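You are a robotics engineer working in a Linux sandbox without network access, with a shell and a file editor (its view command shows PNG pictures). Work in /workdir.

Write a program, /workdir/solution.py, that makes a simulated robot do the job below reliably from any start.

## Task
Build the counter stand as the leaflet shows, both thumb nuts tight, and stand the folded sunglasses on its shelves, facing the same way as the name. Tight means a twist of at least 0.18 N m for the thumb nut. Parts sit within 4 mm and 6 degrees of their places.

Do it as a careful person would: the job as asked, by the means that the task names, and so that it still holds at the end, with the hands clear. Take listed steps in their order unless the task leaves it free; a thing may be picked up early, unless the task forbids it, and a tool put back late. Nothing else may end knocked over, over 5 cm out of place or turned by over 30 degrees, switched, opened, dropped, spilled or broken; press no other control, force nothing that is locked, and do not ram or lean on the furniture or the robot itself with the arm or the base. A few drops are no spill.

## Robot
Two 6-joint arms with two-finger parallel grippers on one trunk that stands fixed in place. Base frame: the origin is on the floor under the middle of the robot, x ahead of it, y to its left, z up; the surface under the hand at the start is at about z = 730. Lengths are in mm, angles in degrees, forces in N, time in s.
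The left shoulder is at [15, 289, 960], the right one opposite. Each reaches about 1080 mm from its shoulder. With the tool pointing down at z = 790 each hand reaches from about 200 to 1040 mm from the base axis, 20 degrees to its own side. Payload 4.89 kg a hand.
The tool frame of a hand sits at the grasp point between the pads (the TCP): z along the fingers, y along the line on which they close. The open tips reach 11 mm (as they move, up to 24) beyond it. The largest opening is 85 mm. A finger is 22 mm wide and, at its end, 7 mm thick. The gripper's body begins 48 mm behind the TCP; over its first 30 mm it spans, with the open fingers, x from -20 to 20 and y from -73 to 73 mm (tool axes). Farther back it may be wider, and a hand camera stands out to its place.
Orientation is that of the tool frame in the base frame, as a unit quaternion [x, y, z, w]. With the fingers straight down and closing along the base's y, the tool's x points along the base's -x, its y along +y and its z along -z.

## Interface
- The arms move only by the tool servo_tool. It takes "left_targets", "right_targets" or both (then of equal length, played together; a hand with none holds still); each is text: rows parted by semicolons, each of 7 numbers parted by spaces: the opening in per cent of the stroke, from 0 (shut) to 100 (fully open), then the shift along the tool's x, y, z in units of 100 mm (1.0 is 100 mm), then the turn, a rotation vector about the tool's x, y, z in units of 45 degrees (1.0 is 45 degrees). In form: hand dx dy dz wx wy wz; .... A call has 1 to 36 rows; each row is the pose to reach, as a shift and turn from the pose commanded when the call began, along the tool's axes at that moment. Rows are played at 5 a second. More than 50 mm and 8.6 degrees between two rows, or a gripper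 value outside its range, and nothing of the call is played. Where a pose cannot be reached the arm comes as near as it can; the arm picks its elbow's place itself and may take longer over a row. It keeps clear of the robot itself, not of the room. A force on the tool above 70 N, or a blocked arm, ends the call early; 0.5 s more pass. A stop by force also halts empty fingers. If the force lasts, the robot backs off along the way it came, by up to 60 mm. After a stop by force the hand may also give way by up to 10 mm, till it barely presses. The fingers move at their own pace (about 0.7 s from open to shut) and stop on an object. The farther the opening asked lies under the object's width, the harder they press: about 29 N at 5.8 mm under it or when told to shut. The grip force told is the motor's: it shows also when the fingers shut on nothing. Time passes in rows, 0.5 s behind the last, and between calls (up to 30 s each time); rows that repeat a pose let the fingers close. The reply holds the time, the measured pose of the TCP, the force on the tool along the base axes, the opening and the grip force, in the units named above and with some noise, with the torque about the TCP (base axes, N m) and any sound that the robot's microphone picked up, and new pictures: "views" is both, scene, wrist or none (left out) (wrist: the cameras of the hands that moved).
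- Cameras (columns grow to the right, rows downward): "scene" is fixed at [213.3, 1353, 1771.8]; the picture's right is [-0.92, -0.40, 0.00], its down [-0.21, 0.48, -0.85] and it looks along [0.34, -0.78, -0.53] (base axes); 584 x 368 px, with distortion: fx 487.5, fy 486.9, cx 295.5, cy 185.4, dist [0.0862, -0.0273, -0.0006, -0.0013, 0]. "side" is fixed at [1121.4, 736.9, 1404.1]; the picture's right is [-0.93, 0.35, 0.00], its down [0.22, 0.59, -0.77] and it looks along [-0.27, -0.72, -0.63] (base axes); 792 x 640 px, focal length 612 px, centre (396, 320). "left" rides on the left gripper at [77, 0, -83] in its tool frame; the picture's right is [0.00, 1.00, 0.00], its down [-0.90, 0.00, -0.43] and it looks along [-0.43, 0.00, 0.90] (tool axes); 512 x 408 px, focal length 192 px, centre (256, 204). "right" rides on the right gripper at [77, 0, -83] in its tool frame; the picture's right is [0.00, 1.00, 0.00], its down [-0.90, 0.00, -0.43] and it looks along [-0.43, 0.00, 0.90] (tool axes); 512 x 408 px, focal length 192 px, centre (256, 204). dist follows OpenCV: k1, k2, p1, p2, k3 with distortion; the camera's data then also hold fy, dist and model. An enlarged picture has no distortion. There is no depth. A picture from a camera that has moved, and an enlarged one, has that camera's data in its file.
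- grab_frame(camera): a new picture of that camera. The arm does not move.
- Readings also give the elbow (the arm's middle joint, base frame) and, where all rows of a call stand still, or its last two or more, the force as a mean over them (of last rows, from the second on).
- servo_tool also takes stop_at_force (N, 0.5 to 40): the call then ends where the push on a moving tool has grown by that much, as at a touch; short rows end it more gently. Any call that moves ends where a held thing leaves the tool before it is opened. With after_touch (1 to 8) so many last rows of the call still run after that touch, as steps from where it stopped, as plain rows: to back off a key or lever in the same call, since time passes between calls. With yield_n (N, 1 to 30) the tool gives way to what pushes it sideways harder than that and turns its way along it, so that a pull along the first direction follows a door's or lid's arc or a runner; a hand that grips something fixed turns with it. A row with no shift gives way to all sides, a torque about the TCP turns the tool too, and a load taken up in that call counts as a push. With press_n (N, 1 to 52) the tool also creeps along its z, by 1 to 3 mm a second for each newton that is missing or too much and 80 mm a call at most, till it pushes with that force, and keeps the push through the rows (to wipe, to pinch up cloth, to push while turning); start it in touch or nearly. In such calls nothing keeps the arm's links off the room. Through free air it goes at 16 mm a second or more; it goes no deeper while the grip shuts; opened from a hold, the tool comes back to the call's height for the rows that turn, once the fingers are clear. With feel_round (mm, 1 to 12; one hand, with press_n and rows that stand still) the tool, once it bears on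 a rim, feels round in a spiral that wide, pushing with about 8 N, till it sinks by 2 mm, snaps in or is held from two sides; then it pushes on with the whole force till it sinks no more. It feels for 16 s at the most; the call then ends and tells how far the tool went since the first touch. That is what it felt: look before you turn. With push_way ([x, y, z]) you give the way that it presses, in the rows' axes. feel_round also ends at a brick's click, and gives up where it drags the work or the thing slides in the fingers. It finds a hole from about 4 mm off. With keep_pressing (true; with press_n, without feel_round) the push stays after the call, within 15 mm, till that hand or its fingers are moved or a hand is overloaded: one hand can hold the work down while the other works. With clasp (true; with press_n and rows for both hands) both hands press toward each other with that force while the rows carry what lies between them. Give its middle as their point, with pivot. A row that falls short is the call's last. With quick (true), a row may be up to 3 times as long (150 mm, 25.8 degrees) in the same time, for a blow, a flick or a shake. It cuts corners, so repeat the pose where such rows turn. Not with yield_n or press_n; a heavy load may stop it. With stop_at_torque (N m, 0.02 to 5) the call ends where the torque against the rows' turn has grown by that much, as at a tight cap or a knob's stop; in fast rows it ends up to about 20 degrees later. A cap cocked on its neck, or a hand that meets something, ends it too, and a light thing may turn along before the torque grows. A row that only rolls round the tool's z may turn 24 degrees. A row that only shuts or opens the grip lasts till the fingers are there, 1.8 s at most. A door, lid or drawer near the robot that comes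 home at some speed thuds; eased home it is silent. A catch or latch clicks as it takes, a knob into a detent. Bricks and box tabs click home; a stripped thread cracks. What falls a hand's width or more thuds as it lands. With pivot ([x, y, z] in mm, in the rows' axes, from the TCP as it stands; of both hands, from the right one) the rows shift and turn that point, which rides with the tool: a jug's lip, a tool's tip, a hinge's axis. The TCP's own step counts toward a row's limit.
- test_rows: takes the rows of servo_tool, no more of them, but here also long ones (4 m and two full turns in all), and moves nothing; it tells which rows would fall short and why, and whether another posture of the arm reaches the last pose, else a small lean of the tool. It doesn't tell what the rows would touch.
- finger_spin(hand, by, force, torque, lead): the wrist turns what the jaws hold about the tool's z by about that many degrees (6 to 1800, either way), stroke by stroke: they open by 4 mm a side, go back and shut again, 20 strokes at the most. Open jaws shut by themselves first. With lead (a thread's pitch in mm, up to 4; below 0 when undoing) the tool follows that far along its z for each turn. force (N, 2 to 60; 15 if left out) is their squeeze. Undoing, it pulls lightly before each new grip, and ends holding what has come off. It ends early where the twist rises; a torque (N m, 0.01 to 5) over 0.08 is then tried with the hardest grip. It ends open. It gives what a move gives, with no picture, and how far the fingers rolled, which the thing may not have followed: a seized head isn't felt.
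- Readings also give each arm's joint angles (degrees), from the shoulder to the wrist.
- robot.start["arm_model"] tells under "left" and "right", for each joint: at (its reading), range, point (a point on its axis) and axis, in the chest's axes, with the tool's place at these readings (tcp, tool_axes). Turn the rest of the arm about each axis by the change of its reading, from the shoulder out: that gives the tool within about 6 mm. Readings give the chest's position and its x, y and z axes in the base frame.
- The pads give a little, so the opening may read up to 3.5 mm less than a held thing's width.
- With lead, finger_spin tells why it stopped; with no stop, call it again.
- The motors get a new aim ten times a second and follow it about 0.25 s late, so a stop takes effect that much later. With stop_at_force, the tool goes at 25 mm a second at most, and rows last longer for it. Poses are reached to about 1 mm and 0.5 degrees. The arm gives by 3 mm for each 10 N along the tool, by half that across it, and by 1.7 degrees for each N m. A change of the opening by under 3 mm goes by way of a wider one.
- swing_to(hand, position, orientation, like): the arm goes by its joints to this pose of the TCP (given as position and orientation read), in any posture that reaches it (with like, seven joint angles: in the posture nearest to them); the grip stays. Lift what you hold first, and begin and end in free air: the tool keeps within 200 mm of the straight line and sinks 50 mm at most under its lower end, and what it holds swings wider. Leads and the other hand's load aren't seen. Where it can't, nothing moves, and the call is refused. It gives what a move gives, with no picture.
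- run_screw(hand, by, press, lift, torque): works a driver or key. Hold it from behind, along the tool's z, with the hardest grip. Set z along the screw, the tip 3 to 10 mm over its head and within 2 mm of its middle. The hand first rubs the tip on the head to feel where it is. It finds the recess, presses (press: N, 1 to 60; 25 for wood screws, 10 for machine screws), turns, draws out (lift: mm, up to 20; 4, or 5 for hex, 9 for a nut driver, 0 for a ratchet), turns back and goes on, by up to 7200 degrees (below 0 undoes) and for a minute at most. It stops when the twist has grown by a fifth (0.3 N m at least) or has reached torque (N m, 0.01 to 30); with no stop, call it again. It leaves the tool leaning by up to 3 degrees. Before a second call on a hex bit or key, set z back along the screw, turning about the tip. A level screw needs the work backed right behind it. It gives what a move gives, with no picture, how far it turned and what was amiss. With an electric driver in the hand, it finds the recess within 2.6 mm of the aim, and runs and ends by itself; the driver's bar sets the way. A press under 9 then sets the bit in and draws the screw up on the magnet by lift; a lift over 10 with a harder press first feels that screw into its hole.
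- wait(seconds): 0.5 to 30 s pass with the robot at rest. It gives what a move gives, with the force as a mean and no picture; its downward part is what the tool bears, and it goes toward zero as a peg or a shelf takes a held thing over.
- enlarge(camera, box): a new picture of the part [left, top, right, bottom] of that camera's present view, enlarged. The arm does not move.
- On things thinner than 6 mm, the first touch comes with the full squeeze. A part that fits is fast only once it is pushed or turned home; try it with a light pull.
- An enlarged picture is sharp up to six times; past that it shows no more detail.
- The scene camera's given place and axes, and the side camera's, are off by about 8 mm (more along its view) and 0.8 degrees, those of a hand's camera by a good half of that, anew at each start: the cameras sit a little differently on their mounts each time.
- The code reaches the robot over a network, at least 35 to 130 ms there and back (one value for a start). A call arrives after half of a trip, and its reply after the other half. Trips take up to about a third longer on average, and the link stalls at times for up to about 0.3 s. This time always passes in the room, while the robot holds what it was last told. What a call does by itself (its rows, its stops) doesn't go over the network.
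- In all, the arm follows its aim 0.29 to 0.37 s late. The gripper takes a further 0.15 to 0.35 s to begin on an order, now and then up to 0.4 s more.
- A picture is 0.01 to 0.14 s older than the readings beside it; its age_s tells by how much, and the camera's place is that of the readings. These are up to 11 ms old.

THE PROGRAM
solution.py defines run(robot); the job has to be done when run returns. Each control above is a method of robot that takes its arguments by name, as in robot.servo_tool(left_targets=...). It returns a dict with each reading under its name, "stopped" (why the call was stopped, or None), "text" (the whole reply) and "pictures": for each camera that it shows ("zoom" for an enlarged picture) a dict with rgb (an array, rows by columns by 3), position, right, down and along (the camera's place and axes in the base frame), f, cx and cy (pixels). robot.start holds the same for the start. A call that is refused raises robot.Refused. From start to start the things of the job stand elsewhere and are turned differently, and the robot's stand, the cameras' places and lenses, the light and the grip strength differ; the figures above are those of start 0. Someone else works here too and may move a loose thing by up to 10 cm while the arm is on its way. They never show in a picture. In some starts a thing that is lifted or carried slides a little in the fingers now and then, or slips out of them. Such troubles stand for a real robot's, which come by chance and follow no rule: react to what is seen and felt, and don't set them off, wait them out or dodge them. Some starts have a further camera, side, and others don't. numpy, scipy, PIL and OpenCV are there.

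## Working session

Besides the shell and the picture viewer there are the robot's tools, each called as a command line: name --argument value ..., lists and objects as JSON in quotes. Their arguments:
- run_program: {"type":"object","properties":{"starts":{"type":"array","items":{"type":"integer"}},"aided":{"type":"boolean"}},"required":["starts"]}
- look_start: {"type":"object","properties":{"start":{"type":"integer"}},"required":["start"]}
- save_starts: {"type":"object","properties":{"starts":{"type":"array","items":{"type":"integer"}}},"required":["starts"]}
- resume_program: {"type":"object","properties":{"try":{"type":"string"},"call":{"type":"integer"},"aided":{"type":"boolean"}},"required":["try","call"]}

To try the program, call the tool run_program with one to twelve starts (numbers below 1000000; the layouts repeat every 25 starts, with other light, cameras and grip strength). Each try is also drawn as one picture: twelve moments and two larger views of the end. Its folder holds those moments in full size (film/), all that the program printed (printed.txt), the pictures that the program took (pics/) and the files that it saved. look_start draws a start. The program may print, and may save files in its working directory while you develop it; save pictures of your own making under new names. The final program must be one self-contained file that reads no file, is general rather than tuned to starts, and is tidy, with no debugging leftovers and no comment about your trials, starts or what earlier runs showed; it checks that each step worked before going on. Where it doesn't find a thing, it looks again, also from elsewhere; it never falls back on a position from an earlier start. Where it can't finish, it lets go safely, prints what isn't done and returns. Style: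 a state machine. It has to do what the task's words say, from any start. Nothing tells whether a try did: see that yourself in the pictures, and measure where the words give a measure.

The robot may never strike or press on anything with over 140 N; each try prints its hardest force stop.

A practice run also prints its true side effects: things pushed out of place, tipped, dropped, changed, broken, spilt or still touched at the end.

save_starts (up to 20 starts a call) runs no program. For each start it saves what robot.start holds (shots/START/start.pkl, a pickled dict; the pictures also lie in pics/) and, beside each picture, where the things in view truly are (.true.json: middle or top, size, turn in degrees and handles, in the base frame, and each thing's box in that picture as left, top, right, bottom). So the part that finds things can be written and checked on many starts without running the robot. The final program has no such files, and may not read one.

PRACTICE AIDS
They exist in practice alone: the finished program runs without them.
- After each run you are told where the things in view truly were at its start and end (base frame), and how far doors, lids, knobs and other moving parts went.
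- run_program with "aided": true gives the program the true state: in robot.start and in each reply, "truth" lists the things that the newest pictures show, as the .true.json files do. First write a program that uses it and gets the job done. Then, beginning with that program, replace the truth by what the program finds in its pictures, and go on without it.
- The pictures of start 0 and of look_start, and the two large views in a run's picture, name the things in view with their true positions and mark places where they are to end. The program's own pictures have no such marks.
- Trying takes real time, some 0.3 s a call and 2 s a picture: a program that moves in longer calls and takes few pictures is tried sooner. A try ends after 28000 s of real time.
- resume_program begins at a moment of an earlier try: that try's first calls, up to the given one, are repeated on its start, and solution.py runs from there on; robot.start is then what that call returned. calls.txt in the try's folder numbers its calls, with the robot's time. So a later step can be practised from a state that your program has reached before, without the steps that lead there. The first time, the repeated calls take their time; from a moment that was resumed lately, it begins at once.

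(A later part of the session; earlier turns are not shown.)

```bash
cd /workdir; cat src/d_vision.py
```

```text
# ---------------------------------------------------------------------------- vision

FRAME_SIZE = np.array([512, 408])
FOCAL = 191.8
EDGE_WAYS = 8
FOUND = 0.2
MOUNT_DOUBT = np.array([4, 4, 8, 0.5, 0.5, 0.5])
CONTRASTS = {"brass": ("black", "slate"), "orange": ("black", "slate"), "maple": ("black", "slate"),
             "black": ("maple",), "white": ("black", "maple")}


def ramp(values, zero, one):
    return np.clip((values - zero) / (one - zero), 0, 1)


def all_of(*shares):
    return np.minimum.reduce(shares)


def shifted(shifts):
    """Frames from rows of three shifts and three turns."""
    return frame(shifts[..., :3], shifts[..., 3:])


def sample(image, pixels):
    """The image's values between its pixels."""
    rows = pixels.reshape(-1, pixels.shape[-2], 2).astype(np.float32)
    values = cv2.remap(image, rows, None, cv2.INTER_LINEAR, borderMode=cv2.BORDER_REPLICATE)
    return values.reshape(pixels.shape[:-1] + image.shape[2:])


def tangents_of(edges):
    return unit(np.cross(edges[:, 1], edges[:, 2]))


def showing(edges, eyes):
    """How plainly edges show from the eyes (in their own frame): 1 on the outline, less on a crease."""
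    first, second = (eyes @ edges[:, side].T > (edges[:, 0] * edges[:, side]).sum(-1) for side in (1, 2))
    return (first ^ second) + np.float32(0.5) * (first & second & ((edges[:, 1] * edges[:, 2]).sum(-1) < 0.7))


class Picture:
    """A picture from a hand camera, with the boxes of the robot that may hide things in it."""

    def __init__(self, data, arm, screens):
        self.rgb, self.arm, self.tool, self.screens = data["rgb"], arm, arm.tool, screens
        self.focal, self.centre = data["f"], np.array([data["cx"], data["cy"]]) - 0.5
        self.size = np.array(self.rgb.shape[1::-1])

    @property
    def smooth(self):
        return cv2.GaussianBlur(self.rgb.astype(np.float32), (0, 0), 0.8) + 6

    @property
    def tone(self):
        return np.log(self.smooth)

    @property
    def camera(self):
        return self.camera_with(self.arm.errors)

    def camera_with(self, errors):
        return self.tool @ CAMERA_MOUNT @ shifted(errors)

    def pixels(self, local):
        """Where points in the camera's frame show."""
        return self.focal * local[..., :2] / np.maximum(local[..., 2:], 1) + self.centre

    def project(self, points):
        return self.pixels(carry(inv(self.camera), points))

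    def within(self, pixels, margin=3):
        return ((pixels > margin) & (pixels < self.size - 1 - margin)).all(-1)

    def rays(self, pixels):
        local = np.concatenate([(pixels - self.centre) / self.focal, np.ones_like(pixels[..., :1])], -1)
        return local @ self.camera[:3, :3].T

    def depths(self, boxes):
        """The depth of the nearest box at each pixel."""
        grid = np.stack(np.meshgrid(*(np.arange(1.5, size, 4) for size in self.size)), -1)
        depths = np.full(grid.shape[:2], 1e4, np.float32)
        for shape, corners in zip(boxes, carry(inv(self.camera) @ boxes, CUBE)):
            if corners[:, 2].max() > 0:
                pixels = self.pixels(corners) / 4
                (left, top), (right, bottom) = np.clip([pixels.min(0) - 1, pixels.max(0) + 2], 0, 1e4).astype(int)
                part = np.s_[top:bottom, left:right]
                depths[part] = np.minimum(depths[part], first_hit(self.camera[None, :3, 3], self.rays(grid[part]), shape[None]))
        return cv2.resize(cv2.erode(depths, np.ones((2, 2))), self.size, interpolation=cv2.INTER_NEAREST)

    def tint(self, colour):
        """For each pixel, from 0 to 1, how well it fits a material. Colours count relative to the table's."""
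        red, light, blue = np.moveaxis(self.tone - self.arm.table_tone, -1, 0)
        red, blue = red - light, blue - light
        match colour:
            case "table":
                return all_of(ramp(abs(blue), 0.07, 0.045), ramp(abs(red), 0.05, 0.03), ramp(light, -0.7, -0.5))
            case "maple":
                return all_of(ramp(red - blue, 0.08, 0.14), ramp(red, 0.025, 0.05), ramp(blue, -0.33, -0.25), ramp(red, 0.22, 0.15))
            case "slate":
                return all_of(ramp(blue - red, 0.16, 0.23), ramp(light, -1.5, -1.2))
            case "black":
                glossy = all_of(ramp(blue, 0.02, 0.045), ramp(light, -0.1, -0.3), ramp(blue - red, 0.23, 0.17))
                return np.maximum(all_of(ramp(light, -0.8, -1.2), ramp(blue, -0.1, 0)), glossy)
            case "brass":
                glaring = all_of(ramp(light, 0.2, 0.3), ramp(blue, -0.04, -0.09), ramp(red, 0.04, 0.02))
                return np.maximum(all_of(ramp(blue, -0.17, -0.33), ramp(red + 0.15 * blue, 0.22, 0.14)), glaring)
            case "orange":
                return ramp(red + 0.15 * blue, 0.14, 0.3)
            case "paper":
                paper = all_of(ramp(blue, 0.025, 0.045), ramp(light, -0.7, -0.5), ramp(blue - red, 0.15, 0.11))
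                return cv2.morphologyEx(cv2.medianBlur(paper, 5), cv2.MORPH_CLOSE, self.disc(90))
            case "white":
                plain = cv2.morphologyEx(cv2.GaussianBlur(blue, (0, 0), 1.5), cv2.MORPH_OPEN, self.disc(40))
                return all_of(ramp(blue - np.clip(plain, -0.02, 0.03), 0.015, 0.04), ramp(light, -0.95, -0.7))
            case "pit":
                depth = cv2.morphologyEx(light, cv2.MORPH_BLACKHAT, self.disc(40))
                return all_of(ramp(depth, 0.1, 0.3), ramp(blue, 0.06, 0.02), ramp(red, 0.08, 0.05))

    def disc(self, size):
        """A patch that covers about `size` of the table."""
        return np.ones([int(size * self.focal / (self.camera[2, 3] - TABLE_HEIGHT)) | 1] * 2, np.uint8)

    def relief(self):
        """The picture scaled so that its grain has slopes of about 1, and less where it is bright."""
        smooth = self.smooth
        grain = max(np.percentile(np.abs(np.gradient(smooth, axis=1)), 35), 0.12)
        return np.log(smooth + 100) * np.float32(100 / grain)

    def edge_distances(self):
        """For each of the ways an edge can run, each pixel's distance from the nearest such edge, in quarter pixels."""
        dx, dy = (cv2.Sobel(self.relief, cv2.CV_32F, *order) for order in ((1, 0), (0, 1)))
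        edges = cv2.Canny(dx.astype(np.int16), dy.astype(np.int16), 36, 72, L2gradient=True) > 0
        ways = np.arctan2(2 * (dx * dy).sum(-1), (dx ** 2 - dy ** 2).sum(-1)) / 2 + np.pi / 2
        near = [edges & (np.cos(2 * (ways - k * np.pi / EDGE_WAYS)) > 0.75) for k in range(EDGE_WAYS)]
        distances = (cv2.distanceTransform((~mask).astype(np.uint8), cv2.DIST_L2, 3) for mask in near)
        return np.array([np.minimum(4 * np.minimum(plane, 64) + 0.5, 255).astype(np.uint8) for plane in distances])

    def edge_matches(self, edges, pose, reach, boxes):
        """Seeks the plain edges of a thing within `reach`: their points, normals, image places and weights."""
        eye = place_of(self.camera)
        points = carry(pose, edges[:, 0])
        pixels = self.project(points)
        ways = self.project(points + tangents_of(edges) @ pose[:3, :3].T) - pixels
        scales = self.focal / np.maximum((points - eye) @ self.camera[:3, 2], 1)
        weights = showing(edges, place_of(inv(pose) @ self.camera)) * self.within(pixels, 5) * length(ways) / scales
        live = weights > 0.15
        live[live] = ~hidden(eye, points[live], boxes)
        if not live.any():
            return None
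        pixels, ways, scales = pixels[live], unit(ways[live]), scales[live]
        normals, span = ways[:, ::-1] * (1, -1), np.maximum(reach * scales, 2.0)
        shares = np.linspace(-1, 1, 25)
        line = pixels[:, None] + np.multiply.outer(span, shares)[..., None] * normals[:, None]
        low, high = (sum(sample(self.relief, line + (aside * ways + side * normals)[:, None]) for aside in (-1.5, 0, 1.5))
                     for side in (-0.5, 0.5))
        slopes = length(high - low) / 3
        before, middle, after = slopes[:, :-2], slopes[:, 1:-1], slopes[:, 2:]
        merits = ((middle > before) & (middle >= after) & (middle > 4.5)) * np.sqrt(middle) * np.exp(-shares[1:-1] ** 2)
        best = np.arange(len(line)), merits.argmax(1)
        fine = (before - after)[best] / np.minimum(2 * (before + after - 2 * middle)[best], -1e-9)
        offsets = span * (shares[1:-1][best[1]] + np.clip(fine, -0.5, 0.5) * (shares[1] - shares[0]))
        found = (merits[best] > 0) * ramp(middle[best], 3, 25)
        return Matches(self, edges[live, 0], normals / np.hypot(0.25 * scales, 0.45)[:, None],
                       pixels + offsets[:, None] * normals, weights[live], found)


@dataclass
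class Matches:
    """Points on a thing's edges and where a picture shows them. The normals scale pixels to likely errors.

    They are `on_hand` if the points are given in the frame of the tool that carries the camera.
    """
    picture: Picture
    points: np.ndarray
    normals: np.ndarray
    pixels: np.ndarray
    weights: np.ndarray
    found: np.ndarray
    on_hand: bool = False

    def misses(self, poses, errors):
        local = carry(inv(self.picture.camera_with(errors)) @ (self.picture.tool if self.on_hand else poses), self.points)
        return ((self.picture.pixels(local) - self.pixels) * self.normals).sum(-1)


class View:
    """A picture made ready to judge poses of one shape by its colour and its edges."""

    def __init__(self, picture, shape, depths, bare):
        """`depths` are those of the other things; `bare` marks where the background is plain."""
        self.picture, self.shape, self.depths = picture, shape, depths
        gain = 2 * picture.tint(shape.colour) - 1 if shape.colour else 0 * depths
        self.gain = np.where(bare, gain, np.minimum(gain, 0.2))
        self.edge_gain = np.where(bare, 1, 0.6).astype(np.float32)
        self.spill = np.maximum(gain, 0) * bare
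        self.likely = self.gain > 0.4 if shape.colour else bare
        self.keep(shape.edges, shape.faces, np.zeros((0, 3)))

    def keep(self, edges, faces, halo):
        """Takes samples of the shape's edges and faces, and of the points round it, to judge by."""
        rng = np.random.default_rng(0)
        self.edges, self.faces, self.halo = (rng.permutation(rows)[:240].astype(np.float32) for rows in (edges, faces, halo))
        self.mean_area = length(self.shape.faces[:, 1]).sum() / 4 * len(self.faces) / len(faces)

    def focus(self, pose):
        """Leaves out what the shape itself hides at about this pose, and adds points just beyond its outline."""
        eye, solids = place_of(inv(pose) @ self.picture.camera), self.shape.solids
        edges, faces = (rows[~hidden(eye, rows[:, 0] + 1.5 * unit(rows[:, 1:].sum(1)), solids)]
                        for rows in (self.shape.edges, self.shape.faces))
        halo = edges[:, 0] + (2 + 2 * length(eye) / self.picture.focal) * unit(edges[:, 1:].sum(1))
        if len(edges) and len(faces):
            self.keep(edges, faces, halo[np.isinf(first_hit(eye[None], halo - eye, grown(solids, 1)))])

    def proposals(self, rest, heights, tilt, count, rng):
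        """Shifts that put some point of the shape on a patch of its colour.

        The shape lies as in `rest`, with its middle at one of the heights, and is propped up by about `tilt`.
        """
        pixels = np.argwhere(self.likely)[:, ::-1].astype(float)
        if not len(pixels):
            return np.zeros((0, 6))
        turns = about(Z, rng.uniform(-180, 180, count)) @ frame(turn=rng.normal(size=(count, 3)) * (tilt, tilt, 0))
        corners = carry(rest, self.shape.corners)
        heights = rng.choice(heights, count) + corners[:, 2].min() - carry(turns, corners)[..., 2].min(1)
        points = carry(turns @ rest, rng.choice(self.faces[:, 0], count)[:, None])[:, 0]
        eye, rays = place_of(self.picture.camera), self.picture.rays(rng.choice(pixels, count))
        places = eye + rays * ((heights + points[:, 2] - eye[2]) / rays[:, 2])[:, None] - points
        return np.column_stack([places, turn_of(turns)])

    def locate(self, relative, points):
        """For each pose and point: the ray's slopes, the depth, the pixel's index and whether it is in sight."""
        picture = self.picture
        x, y, depth = np.moveaxis(relative[:, :3, :3] @ points.T + relative[:, :3, 3:], 1, 0)
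        depth = np.maximum(depth, 1)
        slopes, seen, index = (x / depth, y / depth), depth > 20, 0
        for slope, centre, size, stride in zip(slopes, picture.centre, picture.size, (1, picture.size[0])):
            pixel = (slope * float(picture.focal) + float(centre + 0.5)).astype(np.int32)
            seen &= (pixel > 1) & (pixel < size - 2)
            index = index + pixel * np.int32(stride)
        index *= seen
        return slopes, depth, index, seen & (depth < self.depths.take(index) + 3)

    def agreement(self, poses, tolerance):
        """For each pose: how much speaks for it, and how much of the shape is in sight (about 1 if all)."""
        relative = (inv(self.picture.camera) @ poses).astype(np.float32)
        middles = carry(relative, self.shape.middle[None])[:, 0]
        margin = -0.7 * self.shape.radius * self.picture.focal / np.maximum(middles[:, 2:], 20)
        live = self.picture.within(self.picture.pixels(middles), margin)
        scores, relative = np.zeros((2, len(poses))), relative[live]
        eyes = place_of(inv(relative))

        (right, down), depth, index, seen = self.locate(relative, self.edges[:, 0])
        dx, dy, dz = np.moveaxis(relative[:, :3, :3] @ tangents_of(self.edges).T, 1, 0)
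        dx, dy = dx - dz * right, dy - dz * down
        bins = (np.arctan2(dy, dx) * (EDGE_WAYS / np.pi) + 2 * EDGE_WAYS + 0.5).astype(np.int32) % EDGE_WAYS
        distances = self.picture.edge_distances.take(bins * self.depths.size + index) / np.float32(4)
        hits = np.maximum(1 - distances / (float(tolerance * self.picture.focal) / depth + 1.5), -0.3)
        weights = showing(self.edges, eyes) * np.hypot(dx, dy)
        weights *= seen / (weights.sum(1, keepdims=True) + 1e-9)
        scores[:, live] = (weights * hits * self.edge_gain.take(index)).sum(1), weights.sum(1)

        *_, index, seen = self.locate(relative, self.faces[:, 0])
        areas = seen * np.maximum(eyes @ self.faces[:, 1].T - (self.faces[:, 0] * self.faces[:, 1]).sum(-1), 0)
        scale = 1 / (self.mean_area * length(middles[live]))
        scores[:, live] += scale * (areas * self.gain.take(index)).sum(1), scale * areas.sum(1)

        *_, index, seen = self.locate(relative, self.halo)
        scores[0, live] -= (seen * self.spill.take(index)).sum(1) / (len(self.halo) + 1)
        return scores / 2


@dataclass
class Guess:
    """A shape's supposed pose, and how far it may be off along and about the axes of a pivot."""
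    shape: Shape
    pose: np.ndarray
    pivot: np.ndarray
    doubt: np.ndarray

    def poses(self, shifts):
        return self.pivot @ shifted(shifts) @ inv(self.pivot) @ self.pose
< truncated lines 285-313 >
...MOUNT_DOUBT] * len(arms))
        values = np.concatenate([shift] + [arm.errors for arm in arms])
        count = sum(len(match.points) for match in matches)
        matches = matches + [match for arm in arms for match in arm.landmarks]
        probes = np.vstack([0 * doubt, 0.01 * np.eye(len(doubt))])
        weights = np.concatenate([match.weights * match.found for match in matches])
        for _ in range(4):
            shifts, *errors = np.split(values + probes, 1 + len(arms), 1)
            poses, errors = self.poses(shifts), dict(zip(arms, errors))
            misses = np.hstack([match.misses(poses, errors.get(match.picture.arm, match.picture.arm.errors))
                                for match in matches])
            slopes = (misses[1:] - misses[0]) * 100 * doubt[:, None]
            trust = 0.15 * weights / (1 + (misses[0] / reach) ** 2) ** 1.5
            values -= doubt * np.linalg.solve((slopes * trust) @ slopes.T + np.eye(len(doubt)),
                                              slopes @ (trust * misses[0]) + values / np.maximum(doubt, 1e-9))
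        for arm, errors in zip(arms, values[6:].reshape(-1, 6)):
            arm.errors = errors
        return values[:6], misses[0, :count]

    def polish(self, pictures, boxes, shift, reaches=(2.5, 1.5, 1, 1), arms=()):
        """Draws the shape's edges onto those in the pictures."""
        quality = 0.0
        for reach in reaches:
            matches = list(filter(None, (self.matches(picture, self.poses(shift), reach, boxes) for picture in pictures)))
            if matches:
                shift, misses = self.adjust(matches, shift, reach, arms)
                hits = (np.concatenate([match.found for match in matches]) > 0) & (np.abs(misses) < 2)
                quality = np.average(hits, weights=np.concatenate([match.weights for match in matches]))
        return Fit(self.poses(shift), quality)


@dataclass
class Fit:
    """A measured pose, the share of its edges that were found, how well it agrees and how much of it shows."""
    pose: np.ndarray
    quality: float = 0.0
    agreement: float = 0.0
    sight: float = 0.0

    @property
    def worth(self):
        return self.agreement * min(2 * self.sight, 1)

    @property
    def plausible(self):
        return self.worth > 0.12


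class Scene:
    """The table and the things on it, and the ways to find them in pictures."""

    def __init__(self):
        self.table = TABLE_HEIGHT
        self.table_outline = None
        self.things = []

    def named(self, name):
        return [thing for thing in self.things if thing.name == name]

    @property
    def foot(self):
        return self.named("foot")[0]

    def solids(self, *without):
        return np.concatenate([np.zeros((0, 4, 4))] + [t.pose @ t.shape.solids for t in self.things if t not in without])

    def find_table(self, pictures):
        """Learns the table's colour in each camera, and its outline where the leaflet's easel leaves it in sight."""
        grid = np.stack(np.meshgrid(np.arange(400.0, 1500, 5), np.arange(-1100.0, 1100, 5), self.table), -1)[:, :, 0]
        middle = grid[(np.abs(grid - (850, -50, self.table)) < (200, 450, 1)).all(-1)]
        for arm in {picture.arm for picture in pictures}:
            own = [(picture, picture.project(middle)) for picture in pictures if picture.arm is arm]
            tones = np.concatenate([sample(picture.tone, pixels[None])[0, picture.within(pixels)] for picture, pixels in own])
            arm.table_tone = np.median(tones - tones[:, 1:2], 0) + np.median(tones[:, 1])
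        self.discover("easel", pictures)
        top = np.zeros(grid.shape[:2], np.uint8)
        for picture in pictures:
            pixels, clear = picture.project(grid), picture.depths(grown(self.solids(), 15)) > 5000
            top |= (sample(picture.tint("table") * clear, pixels) > 0.5) & picture.within(pixels)
        _, labels, sizes, _ = cv2.connectedComponentsWithStats(cv2.morphologyEx(top, cv2.MORPH_OPEN, np.ones((7, 7))))
        top = (labels > 0) & (sizes[labels, -1] > sizes[1:, -1].max() / 10)
        self.table_outline = cv2.convexHull(grid[top, :2].astype(np.float32))

    def table_mask(self, picture):
        """Where a picture shows the table top, or things in front of it."""
        corners = np.insert(self.table_outline[:, 0], 2, self.table, 1)
        local = carry(inv(picture.camera), np.concatenate(np.linspace(corners, np.roll(corners, 1, 0), 20)))
        mask = np.zeros(picture.size[::-1], np.uint8)
        if (local[:, 2] > 15).sum() > 2:
            cv2.fillConvexPoly(mask, cv2.convexHull(picture.pixels(local[local[:, 2] > 15]).astype(np.int32)), 1)
        return cv2.erode(mask, np.ones((9, 9))) > 0

    def views(self, shape, pictures, *without):
        """The pictures made ready for a shape, allowing for all things but those named."""
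        unlike = CONTRASTS.get(shape.colour, ()) + ("pit",)
        plain = [thing for thing in self.things if thing.shape.colour in unlike]
        rest = [thing for thing in self.things if thing not in plain]
        aloft = shape in (EASEL, PADS) or any(picture.arm.load in without for picture in pictures)
        views = []
        for picture in pictures:
            robot = picture.depths(picture.screens)
            clutter, backdrop = (picture.depths(self.solids(*without, *others)) for others in (plain, rest))
            bare = (clutter > 5000) & ((robot > 5000) | ("black" in unlike))
            if not aloft:
                bare &= self.table_mask(picture) | (backdrop < 5000)
            views.append(View(picture, shape, np.minimum.reduce([robot, clutter, backdrop]), bare))
        return views

    def find(self, shape, pictures, *without, fallen=False):
        """The best place for a shape: upright on the table or, if it has fallen, lying or leaning anywhere."""
        views = self.views(shape, pictures, *without)
        if not fallen:
            return self.scan(views, without, frame(), [self.table])
        levels = [self.table] + [base.corners[:, 2].max() for base in self.named("foot") + self.named("block")]
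        lying, leaning = (max((self.scan(views, without, rest, levels, tilt) for rest in shape.rests), key=Fit.worth.fget)
                          for tilt in (0, 20))
        return leaning if leaning.worth > lying.worth + 0.06 else lying

    def scan(self, views, without, rest, levels, tilt=0):
        """The best fit of the views' shape where it lies as in `rest` on one of the levels, propped up by about `tilt`."""
        shape, rng = views[0].shape, np.random.default_rng(2)
        middle = carry(rest, shape.middle[None])[0]
        rest, areas = frame(-middle) @ rest, np.sqrt([view.likely.sum() for view in views])
        counts = 3000 * len(levels) * areas / (areas.sum() + 1e-9)
        shifts = np.concatenate([view.proposals(rest, levels + middle[2], tilt, int(count) + 1, rng)
                                 for view, count in zip(views, counts)])
        free = np.array([1, 1, tilt > 0, tilt > 0, tilt > 0, 1])
        scatter = (3 + shape.radius / 25) * np.repeat([1, 80 / shape.radius], 3)
        anywhere, fits = Guess(shape, rest, frame(), np.full(6, 1e4)), [Fit(frame())]
        while len(shifts) and len(fits) < 3 and fits[-1].worth < 0.4:
            best = anywhere.search(views, shifts, scatter * free)
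            guess = self.resting(shape, anywhere.poses(best), 5)
            fits.append(self.confirm(replace(guess, doubt=np.repeat(guess.doubt[[0, 5]], 3) * free), views, without))
            shifts = shifts[length(shifts[:, :3] - best[:3]) > 2 * shape.radius]
        return max(fits, key=Fit.worth.fget)

    def resting(self, shape, pose, doubt):
        """The guess that a shape lies on the table near a pose."""
        pivot = frame(carry(pose, shape.middle[None])[0])
        return Guess(shape, pose, pivot, np.array([doubt, doubt, 0, 0, 0, min(60 * doubt / shape.radius, 20)]))

    def confirm(self, guess, views, without):
        views = [copy.copy(view) for view in views if view.agreement(guess.pose[None], 1)[1, 0] > 0]
        if not views:
            return Fit(guess.pose)
        for view in views:
            view.focus(guess.pose)
        pictures, boxes = [view.picture for view in views], self.solids(*without)
        fit = max((guess.polish(pictures, boxes, shift) for shift in (guess.search(views), np.zeros(6))),
                  key=lambda fit: fit.quality)
        score, fit.sight = sum(view.agreement(fit.pose[None], 1)[:, 0] for view in views)
        fit.agreement = score / max(fit.sight, 0.05)
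        return fit

    def measure(self, guess, pictures, *without):
        """The pose near a guess that the pictures show."""
        return self.confirm(guess, self.views(guess.shape, pictures, *without), without)

    def expected(self, thing, doubt):
        """The guess that a thing is still about where it was."""
        if not thing.carrier:
            return self.resting(thing.shape, thing.pose, doubt)
        return Guess(thing.shape, thing.pose, thing.pose @ along(Z, 14), np.array([doubt, doubt, doubt, 1.5, 1.5, 2]))

    def riders(self, thing):
        return [other for other in self.things if other.carrier is thing]

    def relocate(self, thing, pictures, fallen=False):
        """Brings the poses of a thing and of its riders up to date. Tells whether the pictures show it."""
        riders = self.riders(thing)
        fit = self.measure(self.expected(thing, 3), pictures, thing)
        if fallen or fit.worth < 0.4 and fit.sight > 0.3 and not thing.carrier:
            elsewhere = self.find(thing.shape, pictures, thing, *riders, fallen=fallen)
            if elsewhere.worth > max(fit.worth + (0.12 if thing.carrier or not fallen else 0), FOUND):
                fit, thing.carrier, thing.rise, thing.unsure = elsewhere, None, Thing.rise, thing.name in MARKS
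                if thing.shape is BLOCK:
                    fit.pose = min(fit.pose @ about(Z, [0, 180]), key=lambda pose: apart(pose, thing.pose)[1])
        if fit.plausible:
            for rider in riders:
                rider.pose = fit.pose @ inv(thing.pose) @ rider.pose
            thing.pose = fit.pose
        return fit.plausible

    def lacking(self, name):
        wanted = max(1, sum(step.name == name for step in STEPS))
        return wanted - len(self.named(name))

    def discover(self, name, pictures, fallen=False):
        """Adds the things of a name that are still lacking, as far as the pictures show them."""
        for _ in range(self.lacking(name)):
            fit = self.find(SHAPES[name], pictures, fallen=fallen)
            if fit.worth > FOUND:
                self.things.append(Thing(name, fit.pose, unsure=name in MARKS))
                if name == "block":
                    self.unpack(self.things[-1], pictures)

    def spot_foot(self, picture):
        """The foot's pose, if a picture shows its four holes."""
        _, _, sizes, middles = cv2.connectedComponentsWithStats((picture.tint("pit") > 0.5).astype(np.uint8))
        eye, rays = place_of(picture.camera), picture.rays(middles)
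        depths = (self.table + FOOT_HEIGHT - eye[2]) / rays[:, 2]
        areas = sizes[:, 4] * (depths / picture.focal) ** 2 / -rays[:, 2]
        holes = (eye + rays * depths[:, None])[(areas > 120) & (areas < 600) & (sizes[:, 4] > 0.3 * sizes[:, 2:4].max(1) ** 2)]
        for left, right in itertools.permutations(holes - FOOT_HEIGHT * Z, 2):
            x = unit(right - left)
            pose = frame_of_axes((left + right) / 2, x, np.cross(Z, x), Z) @ along(Y, -FOOT_HOLES[0, 1])
            if length(carry(pose, np.insert(FOOT_HOLES, 2, FOOT_HEIGHT, 1))[:, None] - holes).min(1).max() < 8:
                return pose
        return None

    def unpack(self, block, pictures):
        """Adds the parts that stand in the block, which also tell which way round it is."""
        options = []
        for pose in block.pose @ about(Z, [0, 180]):
            parts = [Thing(name, pose @ place, block, 26) for name, place in BLOCK_PLACES]
            fits = [self.measure(self.expected(part, 1.5), pictures) for part in parts]
            options.append((sum(fit.worth for fit in fits), pose, parts, fits))
        _, block.pose, parts, fits = max(options, key=lambda option: option[0])
        self.things += [part for part, fit in zip(parts, fits) if fit.agreement > 0]

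    def find_pads(self, picture):
        """Finds a hand's own pads in its picture, as landmarks for the fit of its camera's error."""
        picture.screens = picture.screens[:0]
        guess = Guess(PADS, picture.tool, picture.tool, np.repeat([6, 0.6], 3))
        fit = self.measure(guess, [picture])
        if fit.quality > 0.7:
            match = guess.matches(picture, fit.pose, 1, picture.screens)
            picture.arm.landmarks = [replace(match, weights=8 * match.weights, on_hand=True)]

    def calibrate(self, pictures):
        """Fits the errors of the arms, and the foot's pose, to pictures of the foot."""
        spotted = {picture: pose for picture in pictures if (pose := self.spot_foot(picture)) is not None}
        if not spotted:
            return False
        poses = np.array(list(spotted.values()))
        pose = poses[length(place_of(poses)[:, None] - place_of(poses)).sum(1).argmin()]
        others = self.named("foot")
        boxes, arms = self.solids(*others), list(dict.fromkeys(picture.arm for picture in pictures))
        guess = Guess(FOOT, pose, pose, np.array([10, 10, 3, 0.05, 0.05, 3]))
        singles = {picture: self.measure(self.resting(FOOT, own, 3), [picture], *others) for picture, own in spotted.items()}
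        matches = [guess.matches(picture, fit.pose, 3, boxes) for picture, fit in singles.items()]
        shift = guess.adjust(list(filter(None, matches)), np.zeros(6), 12, arms)[0]
        fit = guess.polish(pictures, boxes, shift, (6, 4, 3, 2, 1.5, 1, 1), arms)
        self.things = [thing for thing in self.things if thing not in others] + [Thing("foot", fit.pose)]
        return fit.quality > 0.5

    def markings(self, thing, pose, pictures):
        """How far the pictures show the marks of a thing where this pose has them (below zero: they are missing)."""
        signs = []
        for picture, mark in itertools.product(pictures, MARKS[thing.name]):
            points, eye = carry(pose, np.array([mark.points, mark.points + mark.aside])), place_of(picture.camera)
            if unit(points.mean((0, 1, 2)) - eye) @ pose[:3, :3] @ mark.inward > 0.35:
                pixels, screens = picture.project(points), np.concatenate([picture.screens, self.solids(thing)])
                seen = (picture.within(pixels) & ~hidden(eye, points, screens)).all((0, 1))
                if seen.mean() > 0.4:
                    on, beside = sample(picture.tone, pixels)[..., 1].mean(1)
                    signs.append(np.median(np.abs(on - beside)[seen]) / mark.contrast)
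        return np.clip(np.array(signs) - 1, -1, 1).sum()
```

```bash
cd /workdir; cat src/e_plan.py
```

```text
# ---------------------------------------------------------------------------- planning

STAND_OFF = 85.0
HOVER = 16.0
SKEWS = {"board": ((12, 22, 32), (12, 22, 32)), "mirror": ((), (3, 6)), "other": ((12, 22, 32), ())}


class Trouble(Exception):
    """Something did not go as planned."""


class NoWay(Trouble):
    """The arm can't get there."""


@functools.cache
def hand_boxes(opening):
    """The gripper, with a margin round all but its pads."""
    boxes = gripper_boxes(opening)
    return np.concatenate([boxes[:2], grown(boxes[2:], 3)])


def hands_of(grips, opened=False, releasing=False):
    return np.array([hand_boxes(grip.opening(releasing) if opened else grip.width) for grip in grips])


def visit_costs(arm, poses, grips, obstacles, rise, releasing=False):
    """What it costs the arm to take a part from, or leave it at, each pose by each grip (inf: it can't)."""
    tools = poses[:, None] @ tools_of(grips)
    shut, opened = hands_of(grips), hands_of(grips, True, releasing)
    stages = [(tools, shut), (along(Z, rise) @ tools, shut)]
    stages += [(tools @ along(Z, -back), opened) for back in (0, 25, 55, STAND_OFF)]
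    joints, margins = arm.solve(np.array([stage for stage, _ in stages]))
    margin = np.where(np.ptp(joints[..., 5], axis=0) < 90, margins.min(0), -1)
    room = np.where(margin > 0, 10.0, -1.0)
    for (_, hands), stage in zip(stages, joints):
        live = np.nonzero(room > 1.2)
        if len(live[0]):
            room[live] = np.minimum(room[live], clearance(arm.boxes(stage[live], hands[live[1]]), obstacles, 10))
    lean = np.degrees(np.arccos(np.clip(-tools[..., 2, 2], -1, 1)))
    costs = 0.6 * (lean / 60) ** 2 + 1.5 * np.maximum(0, 1 - margin / 20) ** 2 + 0.5 * (1 - room / 10) ** 2
    return np.where(room > 1.2, costs, np.inf)


def joint_path(arm, corners, spacing=10.0):
    """Joint angles along straight legs in joint space, about `spacing` of hand travel apart."""
    path = [corners[:1]]
    for start, end in zip(corners, corners[1:]):
        travel = np.radians(np.abs(end - start)) @ (900, 900, 550, 350, 300, 150)
        path.append(np.linspace(start, end, int(travel / spacing / 2) + 2)[1:])
    return np.concatenate(path)


def route(arm, start, goal, hand, obstacles, table):
    """A free way in joint space, and the room along it: out into free air, across, and in again."""
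    low_things = np.concatenate([obstacles, [box((500, 1500), 1200, (0, table + 45))]])

    def ways_out(joints, wanted):
        tool = arm.links(joints)[0]
        inward = unit((arm.base - place_of(tool)) * (1, 1, 0))
        shifts = np.array([up * Z + back * inward for up in (0, 30, 70, 120, 180, 250) for back in (0, 30, 80, 160)])
        ends, margins = arm.solve(np.concatenate([frame(shifts) @ tool, tool @ along(Z, [-50, -110])]))
        costs = np.r_[length(shifts), 50, 110]
        usable = (margins > -2) & (np.abs(ends[:, 5] - joints[5]) < 90)
        usable[usable] = clearance(arm.boxes(ends[usable], hand), low_things, wanted) >= wanted
        least = min(clearance(arm.boxes(joints, hand), obstacles, wanted) - 2, wanted - 2)
        return [(cost, end) for cost, end in zip(costs[usable], ends[usable])
                if clearance(arm.boxes(joint_path(arm, np.array([joints, end])), hand), obstacles, wanted).min() > least]

    def free(corners, wanted):
        path = joint_path(arm, np.array(corners), 20)
        return clearance(arm.boxes(path, hand), low_things, wanted).min() > wanted - 3

    for wanted in (35, 18, 8):
        pairs = sorted(itertools.product(ways_out(start, wanted), ways_out(goal, wanted)), key=lambda p: p[0][0] + p[1][0])
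        trials = [[first, last] for (_, first), (_, last) in pairs[:100:3] + pairs[100::12]]
        trials += [[first, (first + last) / 2 + (0, -up, bend, bend - up, 0, 0), last]
                   for up, bend in ((15, 0), (30, 10), (45, 35)) for (_, first), (_, last) in pairs[::max(1, len(pairs) // 6)]]
        for corners in trials:
            if (np.array(corners) < JOINT_HIGH + 2).all() and free(corners, wanted):
                path = joint_path(arm, np.array([start, *corners, goal]), 4)
                return path, clearance(arm.boxes(path, hand), obstacles, 35)
    raise NoWay(f"the {arm.name} arm finds no free way")


def viewpoints(arm, target, points, obstacles, screens, slants, distances, prefer=None):
    """Tool frames from which the arm's camera sees the points round `target`, the best first."""
    options = np.array(list(itertools.product(range(0, 360, 20), slants, distances, range(0, 360, 45))), float)
    heading, slant, distance, roll = options.T
    rays = frame(target) @ about(Z, heading) @ about(Y, 180 - slant)
    cameras = rays @ along(Z, -distance) @ about(Z, roll) @ about(X, -12)
    tools = cameras @ inv(CAMERA_MOUNT)
    joints, margins = arm.solve(tools)
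    live = (margins > 6) & (tools[:, 2, 2] < 0.1)
    live[live] = clearance(arm.boxes(joints[live], hand_boxes(STROKE)), obstacles, 40) >= 40
    tools, joints, eyes = tools[live], joints[live], place_of(cameras[live])
    spots, index = np.unique(eyes.round(1), axis=0, return_inverse=True)
    unseen = hidden(spots, points, screens, 3).mean(1)[index]
    costs = 6 * unseen + np.abs(joints - arm.joints).max(1) / 200 + np.maximum(0, 1 - margins[live] / 25)
    costs += (distance[live] - distances[0]) / 300 + np.abs(slant[live] - slants[0]) / 50
    if prefer:
        costs += prefer(unit(target - eyes), tools)
    return tools[np.argsort(costs)]


def stroke_range(arm, axis, grip, obstacles):
    """The angles about the axis between which the hand can turn a nut, the more anticlockwise one first."""
    angles = np.arange(-150, 151, 5)
    joints, margins = arm.solve(axis @ about(Z, angles) @ grip.tool)
    free = (margins > 2) & (clearance(arm.boxes(joints, hand_boxes(grip.opening(True))), obstacles, 2) > 1)
    high = np.min(angles[~free & (angles > 0)], initial=155) - 5
    low = np.max(angles[~free & (angles < 0)], initial=-155) + 5
    if high - low < 30:
        raise NoWay(f"the {arm.name} arm has no room to turn the nut")
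    spare = max(0, high - low - 150) // 2
    return high - spare, low + spare


@dataclass(eq=False)
class Plan:
    """How a part gets on: who holds it and how, and to which pose it goes for what."""
    cost: float
    arm: Arm
    grip: Grip
    action: str
    pose: np.ndarray
    next_grip: Grip = None


def best_of(plans):
    return min(filter(None, plans), key=lambda plan: plan.cost, default=None)


def cheapest(grips, costs, count):
    order = [i for i in np.argsort(costs)[:count] if np.isfinite(costs[i])]
    return [grips[i] for i in order], costs[order]


def spread(grips, costs, count):
    """Cheap grips that differ from one another."""
    grips, costs = cheapest(grips, costs, len(grips))
    tools, chosen = tools_of(grips), []
    handicap = np.zeros(len(grips))
    for _ in range(min(count, len(grips))):
        chosen.append(np.argmin(costs + handicap))
        distance, angle = apart(tools[chosen[-1]], tools)
        handicap = np.maximum(handicap, 1.5 * np.exp(-distance / 40 - angle / 30))
        handicap[chosen] = np.inf
    return [grips[i] for i in chosen], costs[chosen]


class Planner:
    """Finds the way of one thing to its seat: straight, from hand to hand, or by way of the table."""

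    def __init__(self, cell, thing, step):
        self.cell, self.thing, self.step, self.shape = cell, thing, step, thing.shape
        self.obstacles = cell.obstacles(thing)
        self.seats = cell.foot.pose @ step.seat @ self.shape.turns
        if self.shape is MIRROR:
            self.seats = np.concatenate(along(Z, [0, 8, 16, 24, 32])[:, None] @ self.seats)
        self.drops = self.seats[:, 2, 3] - self.seats[0, 2, 3]

    def seating(self, arm, grips):
        """The cost of seating the thing by each grip, and the seat that goes with it."""
        costs = np.concatenate([
            visit_costs(arm, self.seats[self.drops == drop], grips, self.obstacles, self.step.entry + HOVER - drop, True)
            + drop / 3 for drop in np.unique(self.drops)])
        if self.shape is NUT:
            turned = [np.roll(costs, notches, 0) for notches in range(6)]
            costs = np.max(turned[:3], 0) + np.tensordot((1.5, 0.4, 0.4), np.isinf(turned[3:]), 1)
        return costs.min(0) + [grip.cost for grip in grips], self.seats[costs.argmin(0)]

    def endings(self):
        """For each arm, good grips by which it can seat the thing, with their costs."""
        return {arm: spread(self.shape.grips, self.seating(arm, self.shape.grips)[0], 24) for arm in self.cell.arms}

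    @property
    def relays(self):
        """For each arm, grips from above, by which it can put the thing down for the other."""
        costs = np.array([grip.cost + 8 + 4 * grip.tool[2, 2] for grip in self.shape.grips])
        return dict.fromkeys(self.cell.arms, spread(self.shape.grips, costs, 12))

    def picks(self, grips):
        """For each arm, those of the grips by which it can take the thing, with their costs."""
        if not grips:
            return {}
        if self.shape is NUT:
            grips = [replace(grip, tool=turn @ grip.tool) for turn in self.shape.turns for grip in grips]
        taken, pose = [grip.taken() for grip in grips], self.thing.pose[None]
        skews = length(turn_of(np.array([grip.skew for grip in grips])))
        costs = {arm: visit_costs(arm, pose, taken, self.obstacles, self.thing.rise)[0] + (skews > 0) + skews / 15
                 for arm in self.cell.arms}
        return {arm: cheapest(grips, costs[arm], len(grips)) for arm in costs if np.isfinite(costs[arm]).any()}

    def askew(self, grips):
        """The grips turned off the part's faces, for what is too far away to take squarely."""
        thing, turned = self.thing, []
        swings, tilts = SKEWS.get(thing.name, SKEWS["other"] if not thing.carrier else ((), ()))
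        for grip in grips:
            closing, pivot = (thing.pose @ grip.tool)[:3, 1], 12 * Z if thing.carrier else np.array(grip.spot)
            turns = [angle * Z for angle in swings] + [angle * unit(np.cross(Z, closing)) for angle in tilts]
            for turn in turns + [-turn for turn in turns]:
                skew = frame(pivot, turn @ thing.pose[:3, :3]) @ frame(-pivot)
                turned.append(replace(grip, skew=skew, slack=16 + length(turn) * (4 if thing.carrier else 0.9)))
        return turned

    def grip_sets(self):
        """The usual grips, then ever more strained ones."""
        yield self.shape.grips
        steep = [grip for grip in self.shape.grips if (self.thing.pose @ grip.tool)[2, 2] < -0.4]
        leaned = [grip.leaned(angle) for grip in steep for angle in (-5, 5)]
        for grips in (leaned + self.askew(steep), self.askew(leaned)):
            reached = np.max([arm.solve(self.thing.pose @ tools_of([grip.taken() for grip in grips]))[1]
                              for arm in self.cell.arms], 0) > 0
            yield self.shape.admitted(list(itertools.compress(grips, reached)))

    def from_table(self):
        plan = None
        for grips, enough in zip(self.grip_sets(), (6, np.inf, np.inf)):
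            plan = best_of([plan, self.onward(self.picks(grips))])
            if plan and plan.cost < enough:
                break
        return plan

    def onward(self, holds):
        """The best plan from any of the holds: {arm: (grips, costs so far)}."""
        plans = []
        for arm, (grips, costs) in holds.items():
            ends, seats = self.seating(arm, grips)
            best = np.argmin(costs + ends)
            if np.isfinite(ends[best]):
                plans.append(Plan(costs[best] + ends[best], arm, grips[best], "seat", seats[best]))
        if min((plan.cost for plan in plans), default=np.inf) > 3 and not self.shape.tall:
            plans.append(self.by_table(holds))
        if min((plan.cost for plan in plans if plan), default=np.inf) > (3 if self.shape.tall else 9):
            plans.append(self.by_hand(holds, self.endings))
        if not any(plans) and not self.shape.tall:
            fallen = {arm: hold for arm, hold in holds.items() if min(grip.tool[2, 2] for grip in hold[0]) > -0.5}
            plans.append(self.by_hand(fallen, self.relays))
        return best_of(plans)

    def by_table(self, holds):
        spots = self.cell.free_spots(self.thing)
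        if not len(spots) or not holds:
            return None
        onward = np.full(len(spots), np.inf)
        for arm, (grips, costs) in self.endings.items():
            if grips:
                onward = np.minimum(onward, (visit_costs(arm, spots, grips, self.obstacles, 20) + costs).min(1))
        plans = []
        for arm, (grips, costs) in holds.items():
            grips, costs = spread(grips, costs + [min(grip.cost, 0.6) for grip in grips], 12)
            total = visit_costs(arm, spots, grips, self.obstacles, 20, True) + costs + onward[:, None] + 1.5
            spot, grip = np.unravel_index(total.argmin(), total.shape)
            if np.isfinite(total.min()):
                plans.append(Plan(total.min(), arm, grips[grip], "put down", spots[spot]))
        return best_of(plans)

    def by_hand(self, holds, endings):
        def sweep(grips):
            opened = hands_of(grips, True)
            return tools_of(grips)[:, None] @ np.concatenate([along(Z, -back) @ opened for back in (0, 25, 55)], 1)

        pairs = []
        for giver, (grips, costs) in holds.items():
            taker = self.cell.other(giver)
            grips, costs = spread(grips, costs + [grip.cost / 2 for grip in grips], 60)
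            shut, swept = tools_of(grips)[:, None] @ hands_of(grips), sweep(grips)
            for end, end_cost in zip(*endings[taker]):
                room = np.minimum(clearance(shut, sweep([end])[0], 15),
                                  clearance(swept, end.tool @ hand_boxes(end.width), 15))
                pairs += [(cost + end_cost + 2 * (1 - gap / 15) ** 2, giver, grip, end)
                          for cost, gap, grip in zip(costs, room, grips) if gap > 4]
        pairs = sorted(pairs, key=lambda pair: pair[0])[:80:2]
        tilted = frame(turn=np.multiply.outer([-90, -45, 45, 90], [X, Y])).reshape(-1, 4, 4)
        return self.meeting(pairs, frame()[None]) or self.meeting(pairs, tilted)

    def meeting(self, pairs, tilts):
        """The best hand-over by one of the pairs of grips, with the thing tilted in one of the given ways."""
        places = [(x, y, self.cell.table + z) for x, z in ((560, 230), (680, 300)) for y in (-120, 0, 120)]
        poses = (frame(places)[:, None] @ about(Z, np.arange(0, 360, 20))).reshape(-1, 1, 4, 4)
        poses = (poses @ tilts @ frame(-self.shape.middle)).reshape(-1, 4, 4)
        poses = poses[clearance(poses[:, None] @ self.shape.hull, self.obstacles, 50) >= 50]
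        plans = []
        for cost, giver, grip, end in pairs:
            taker = self.cell.other(giver)
            costs = (visit_costs(giver, poses, [grip], self.obstacles, 0) + visit_costs(taker, poses, [end], self.obstacles, 0))[:, 0]
            for index in np.argsort(costs)[:min(4, np.isfinite(costs).sum())]:
                backs = along(Z, [0, -STAND_OFF])
                first, second = (arm.boxes(arm.solve(poses[index] @ hold.tool @ backs)[0], hand_boxes(hold.opening()))
                                 for arm, hold in ((giver, grip), (taker, end)))
                if min(clearance(a[:, :6], np.concatenate(b), 40).min() for a, b in ((first, second), (second, first))) >= 40:
                    plans.append(Plan(cost + costs[index] / 2 + 1.5, giver, grip, "hand over", poses[index], end))
                    break
            if len(plans) >= 5:
                break
        return best_of(plans)
```

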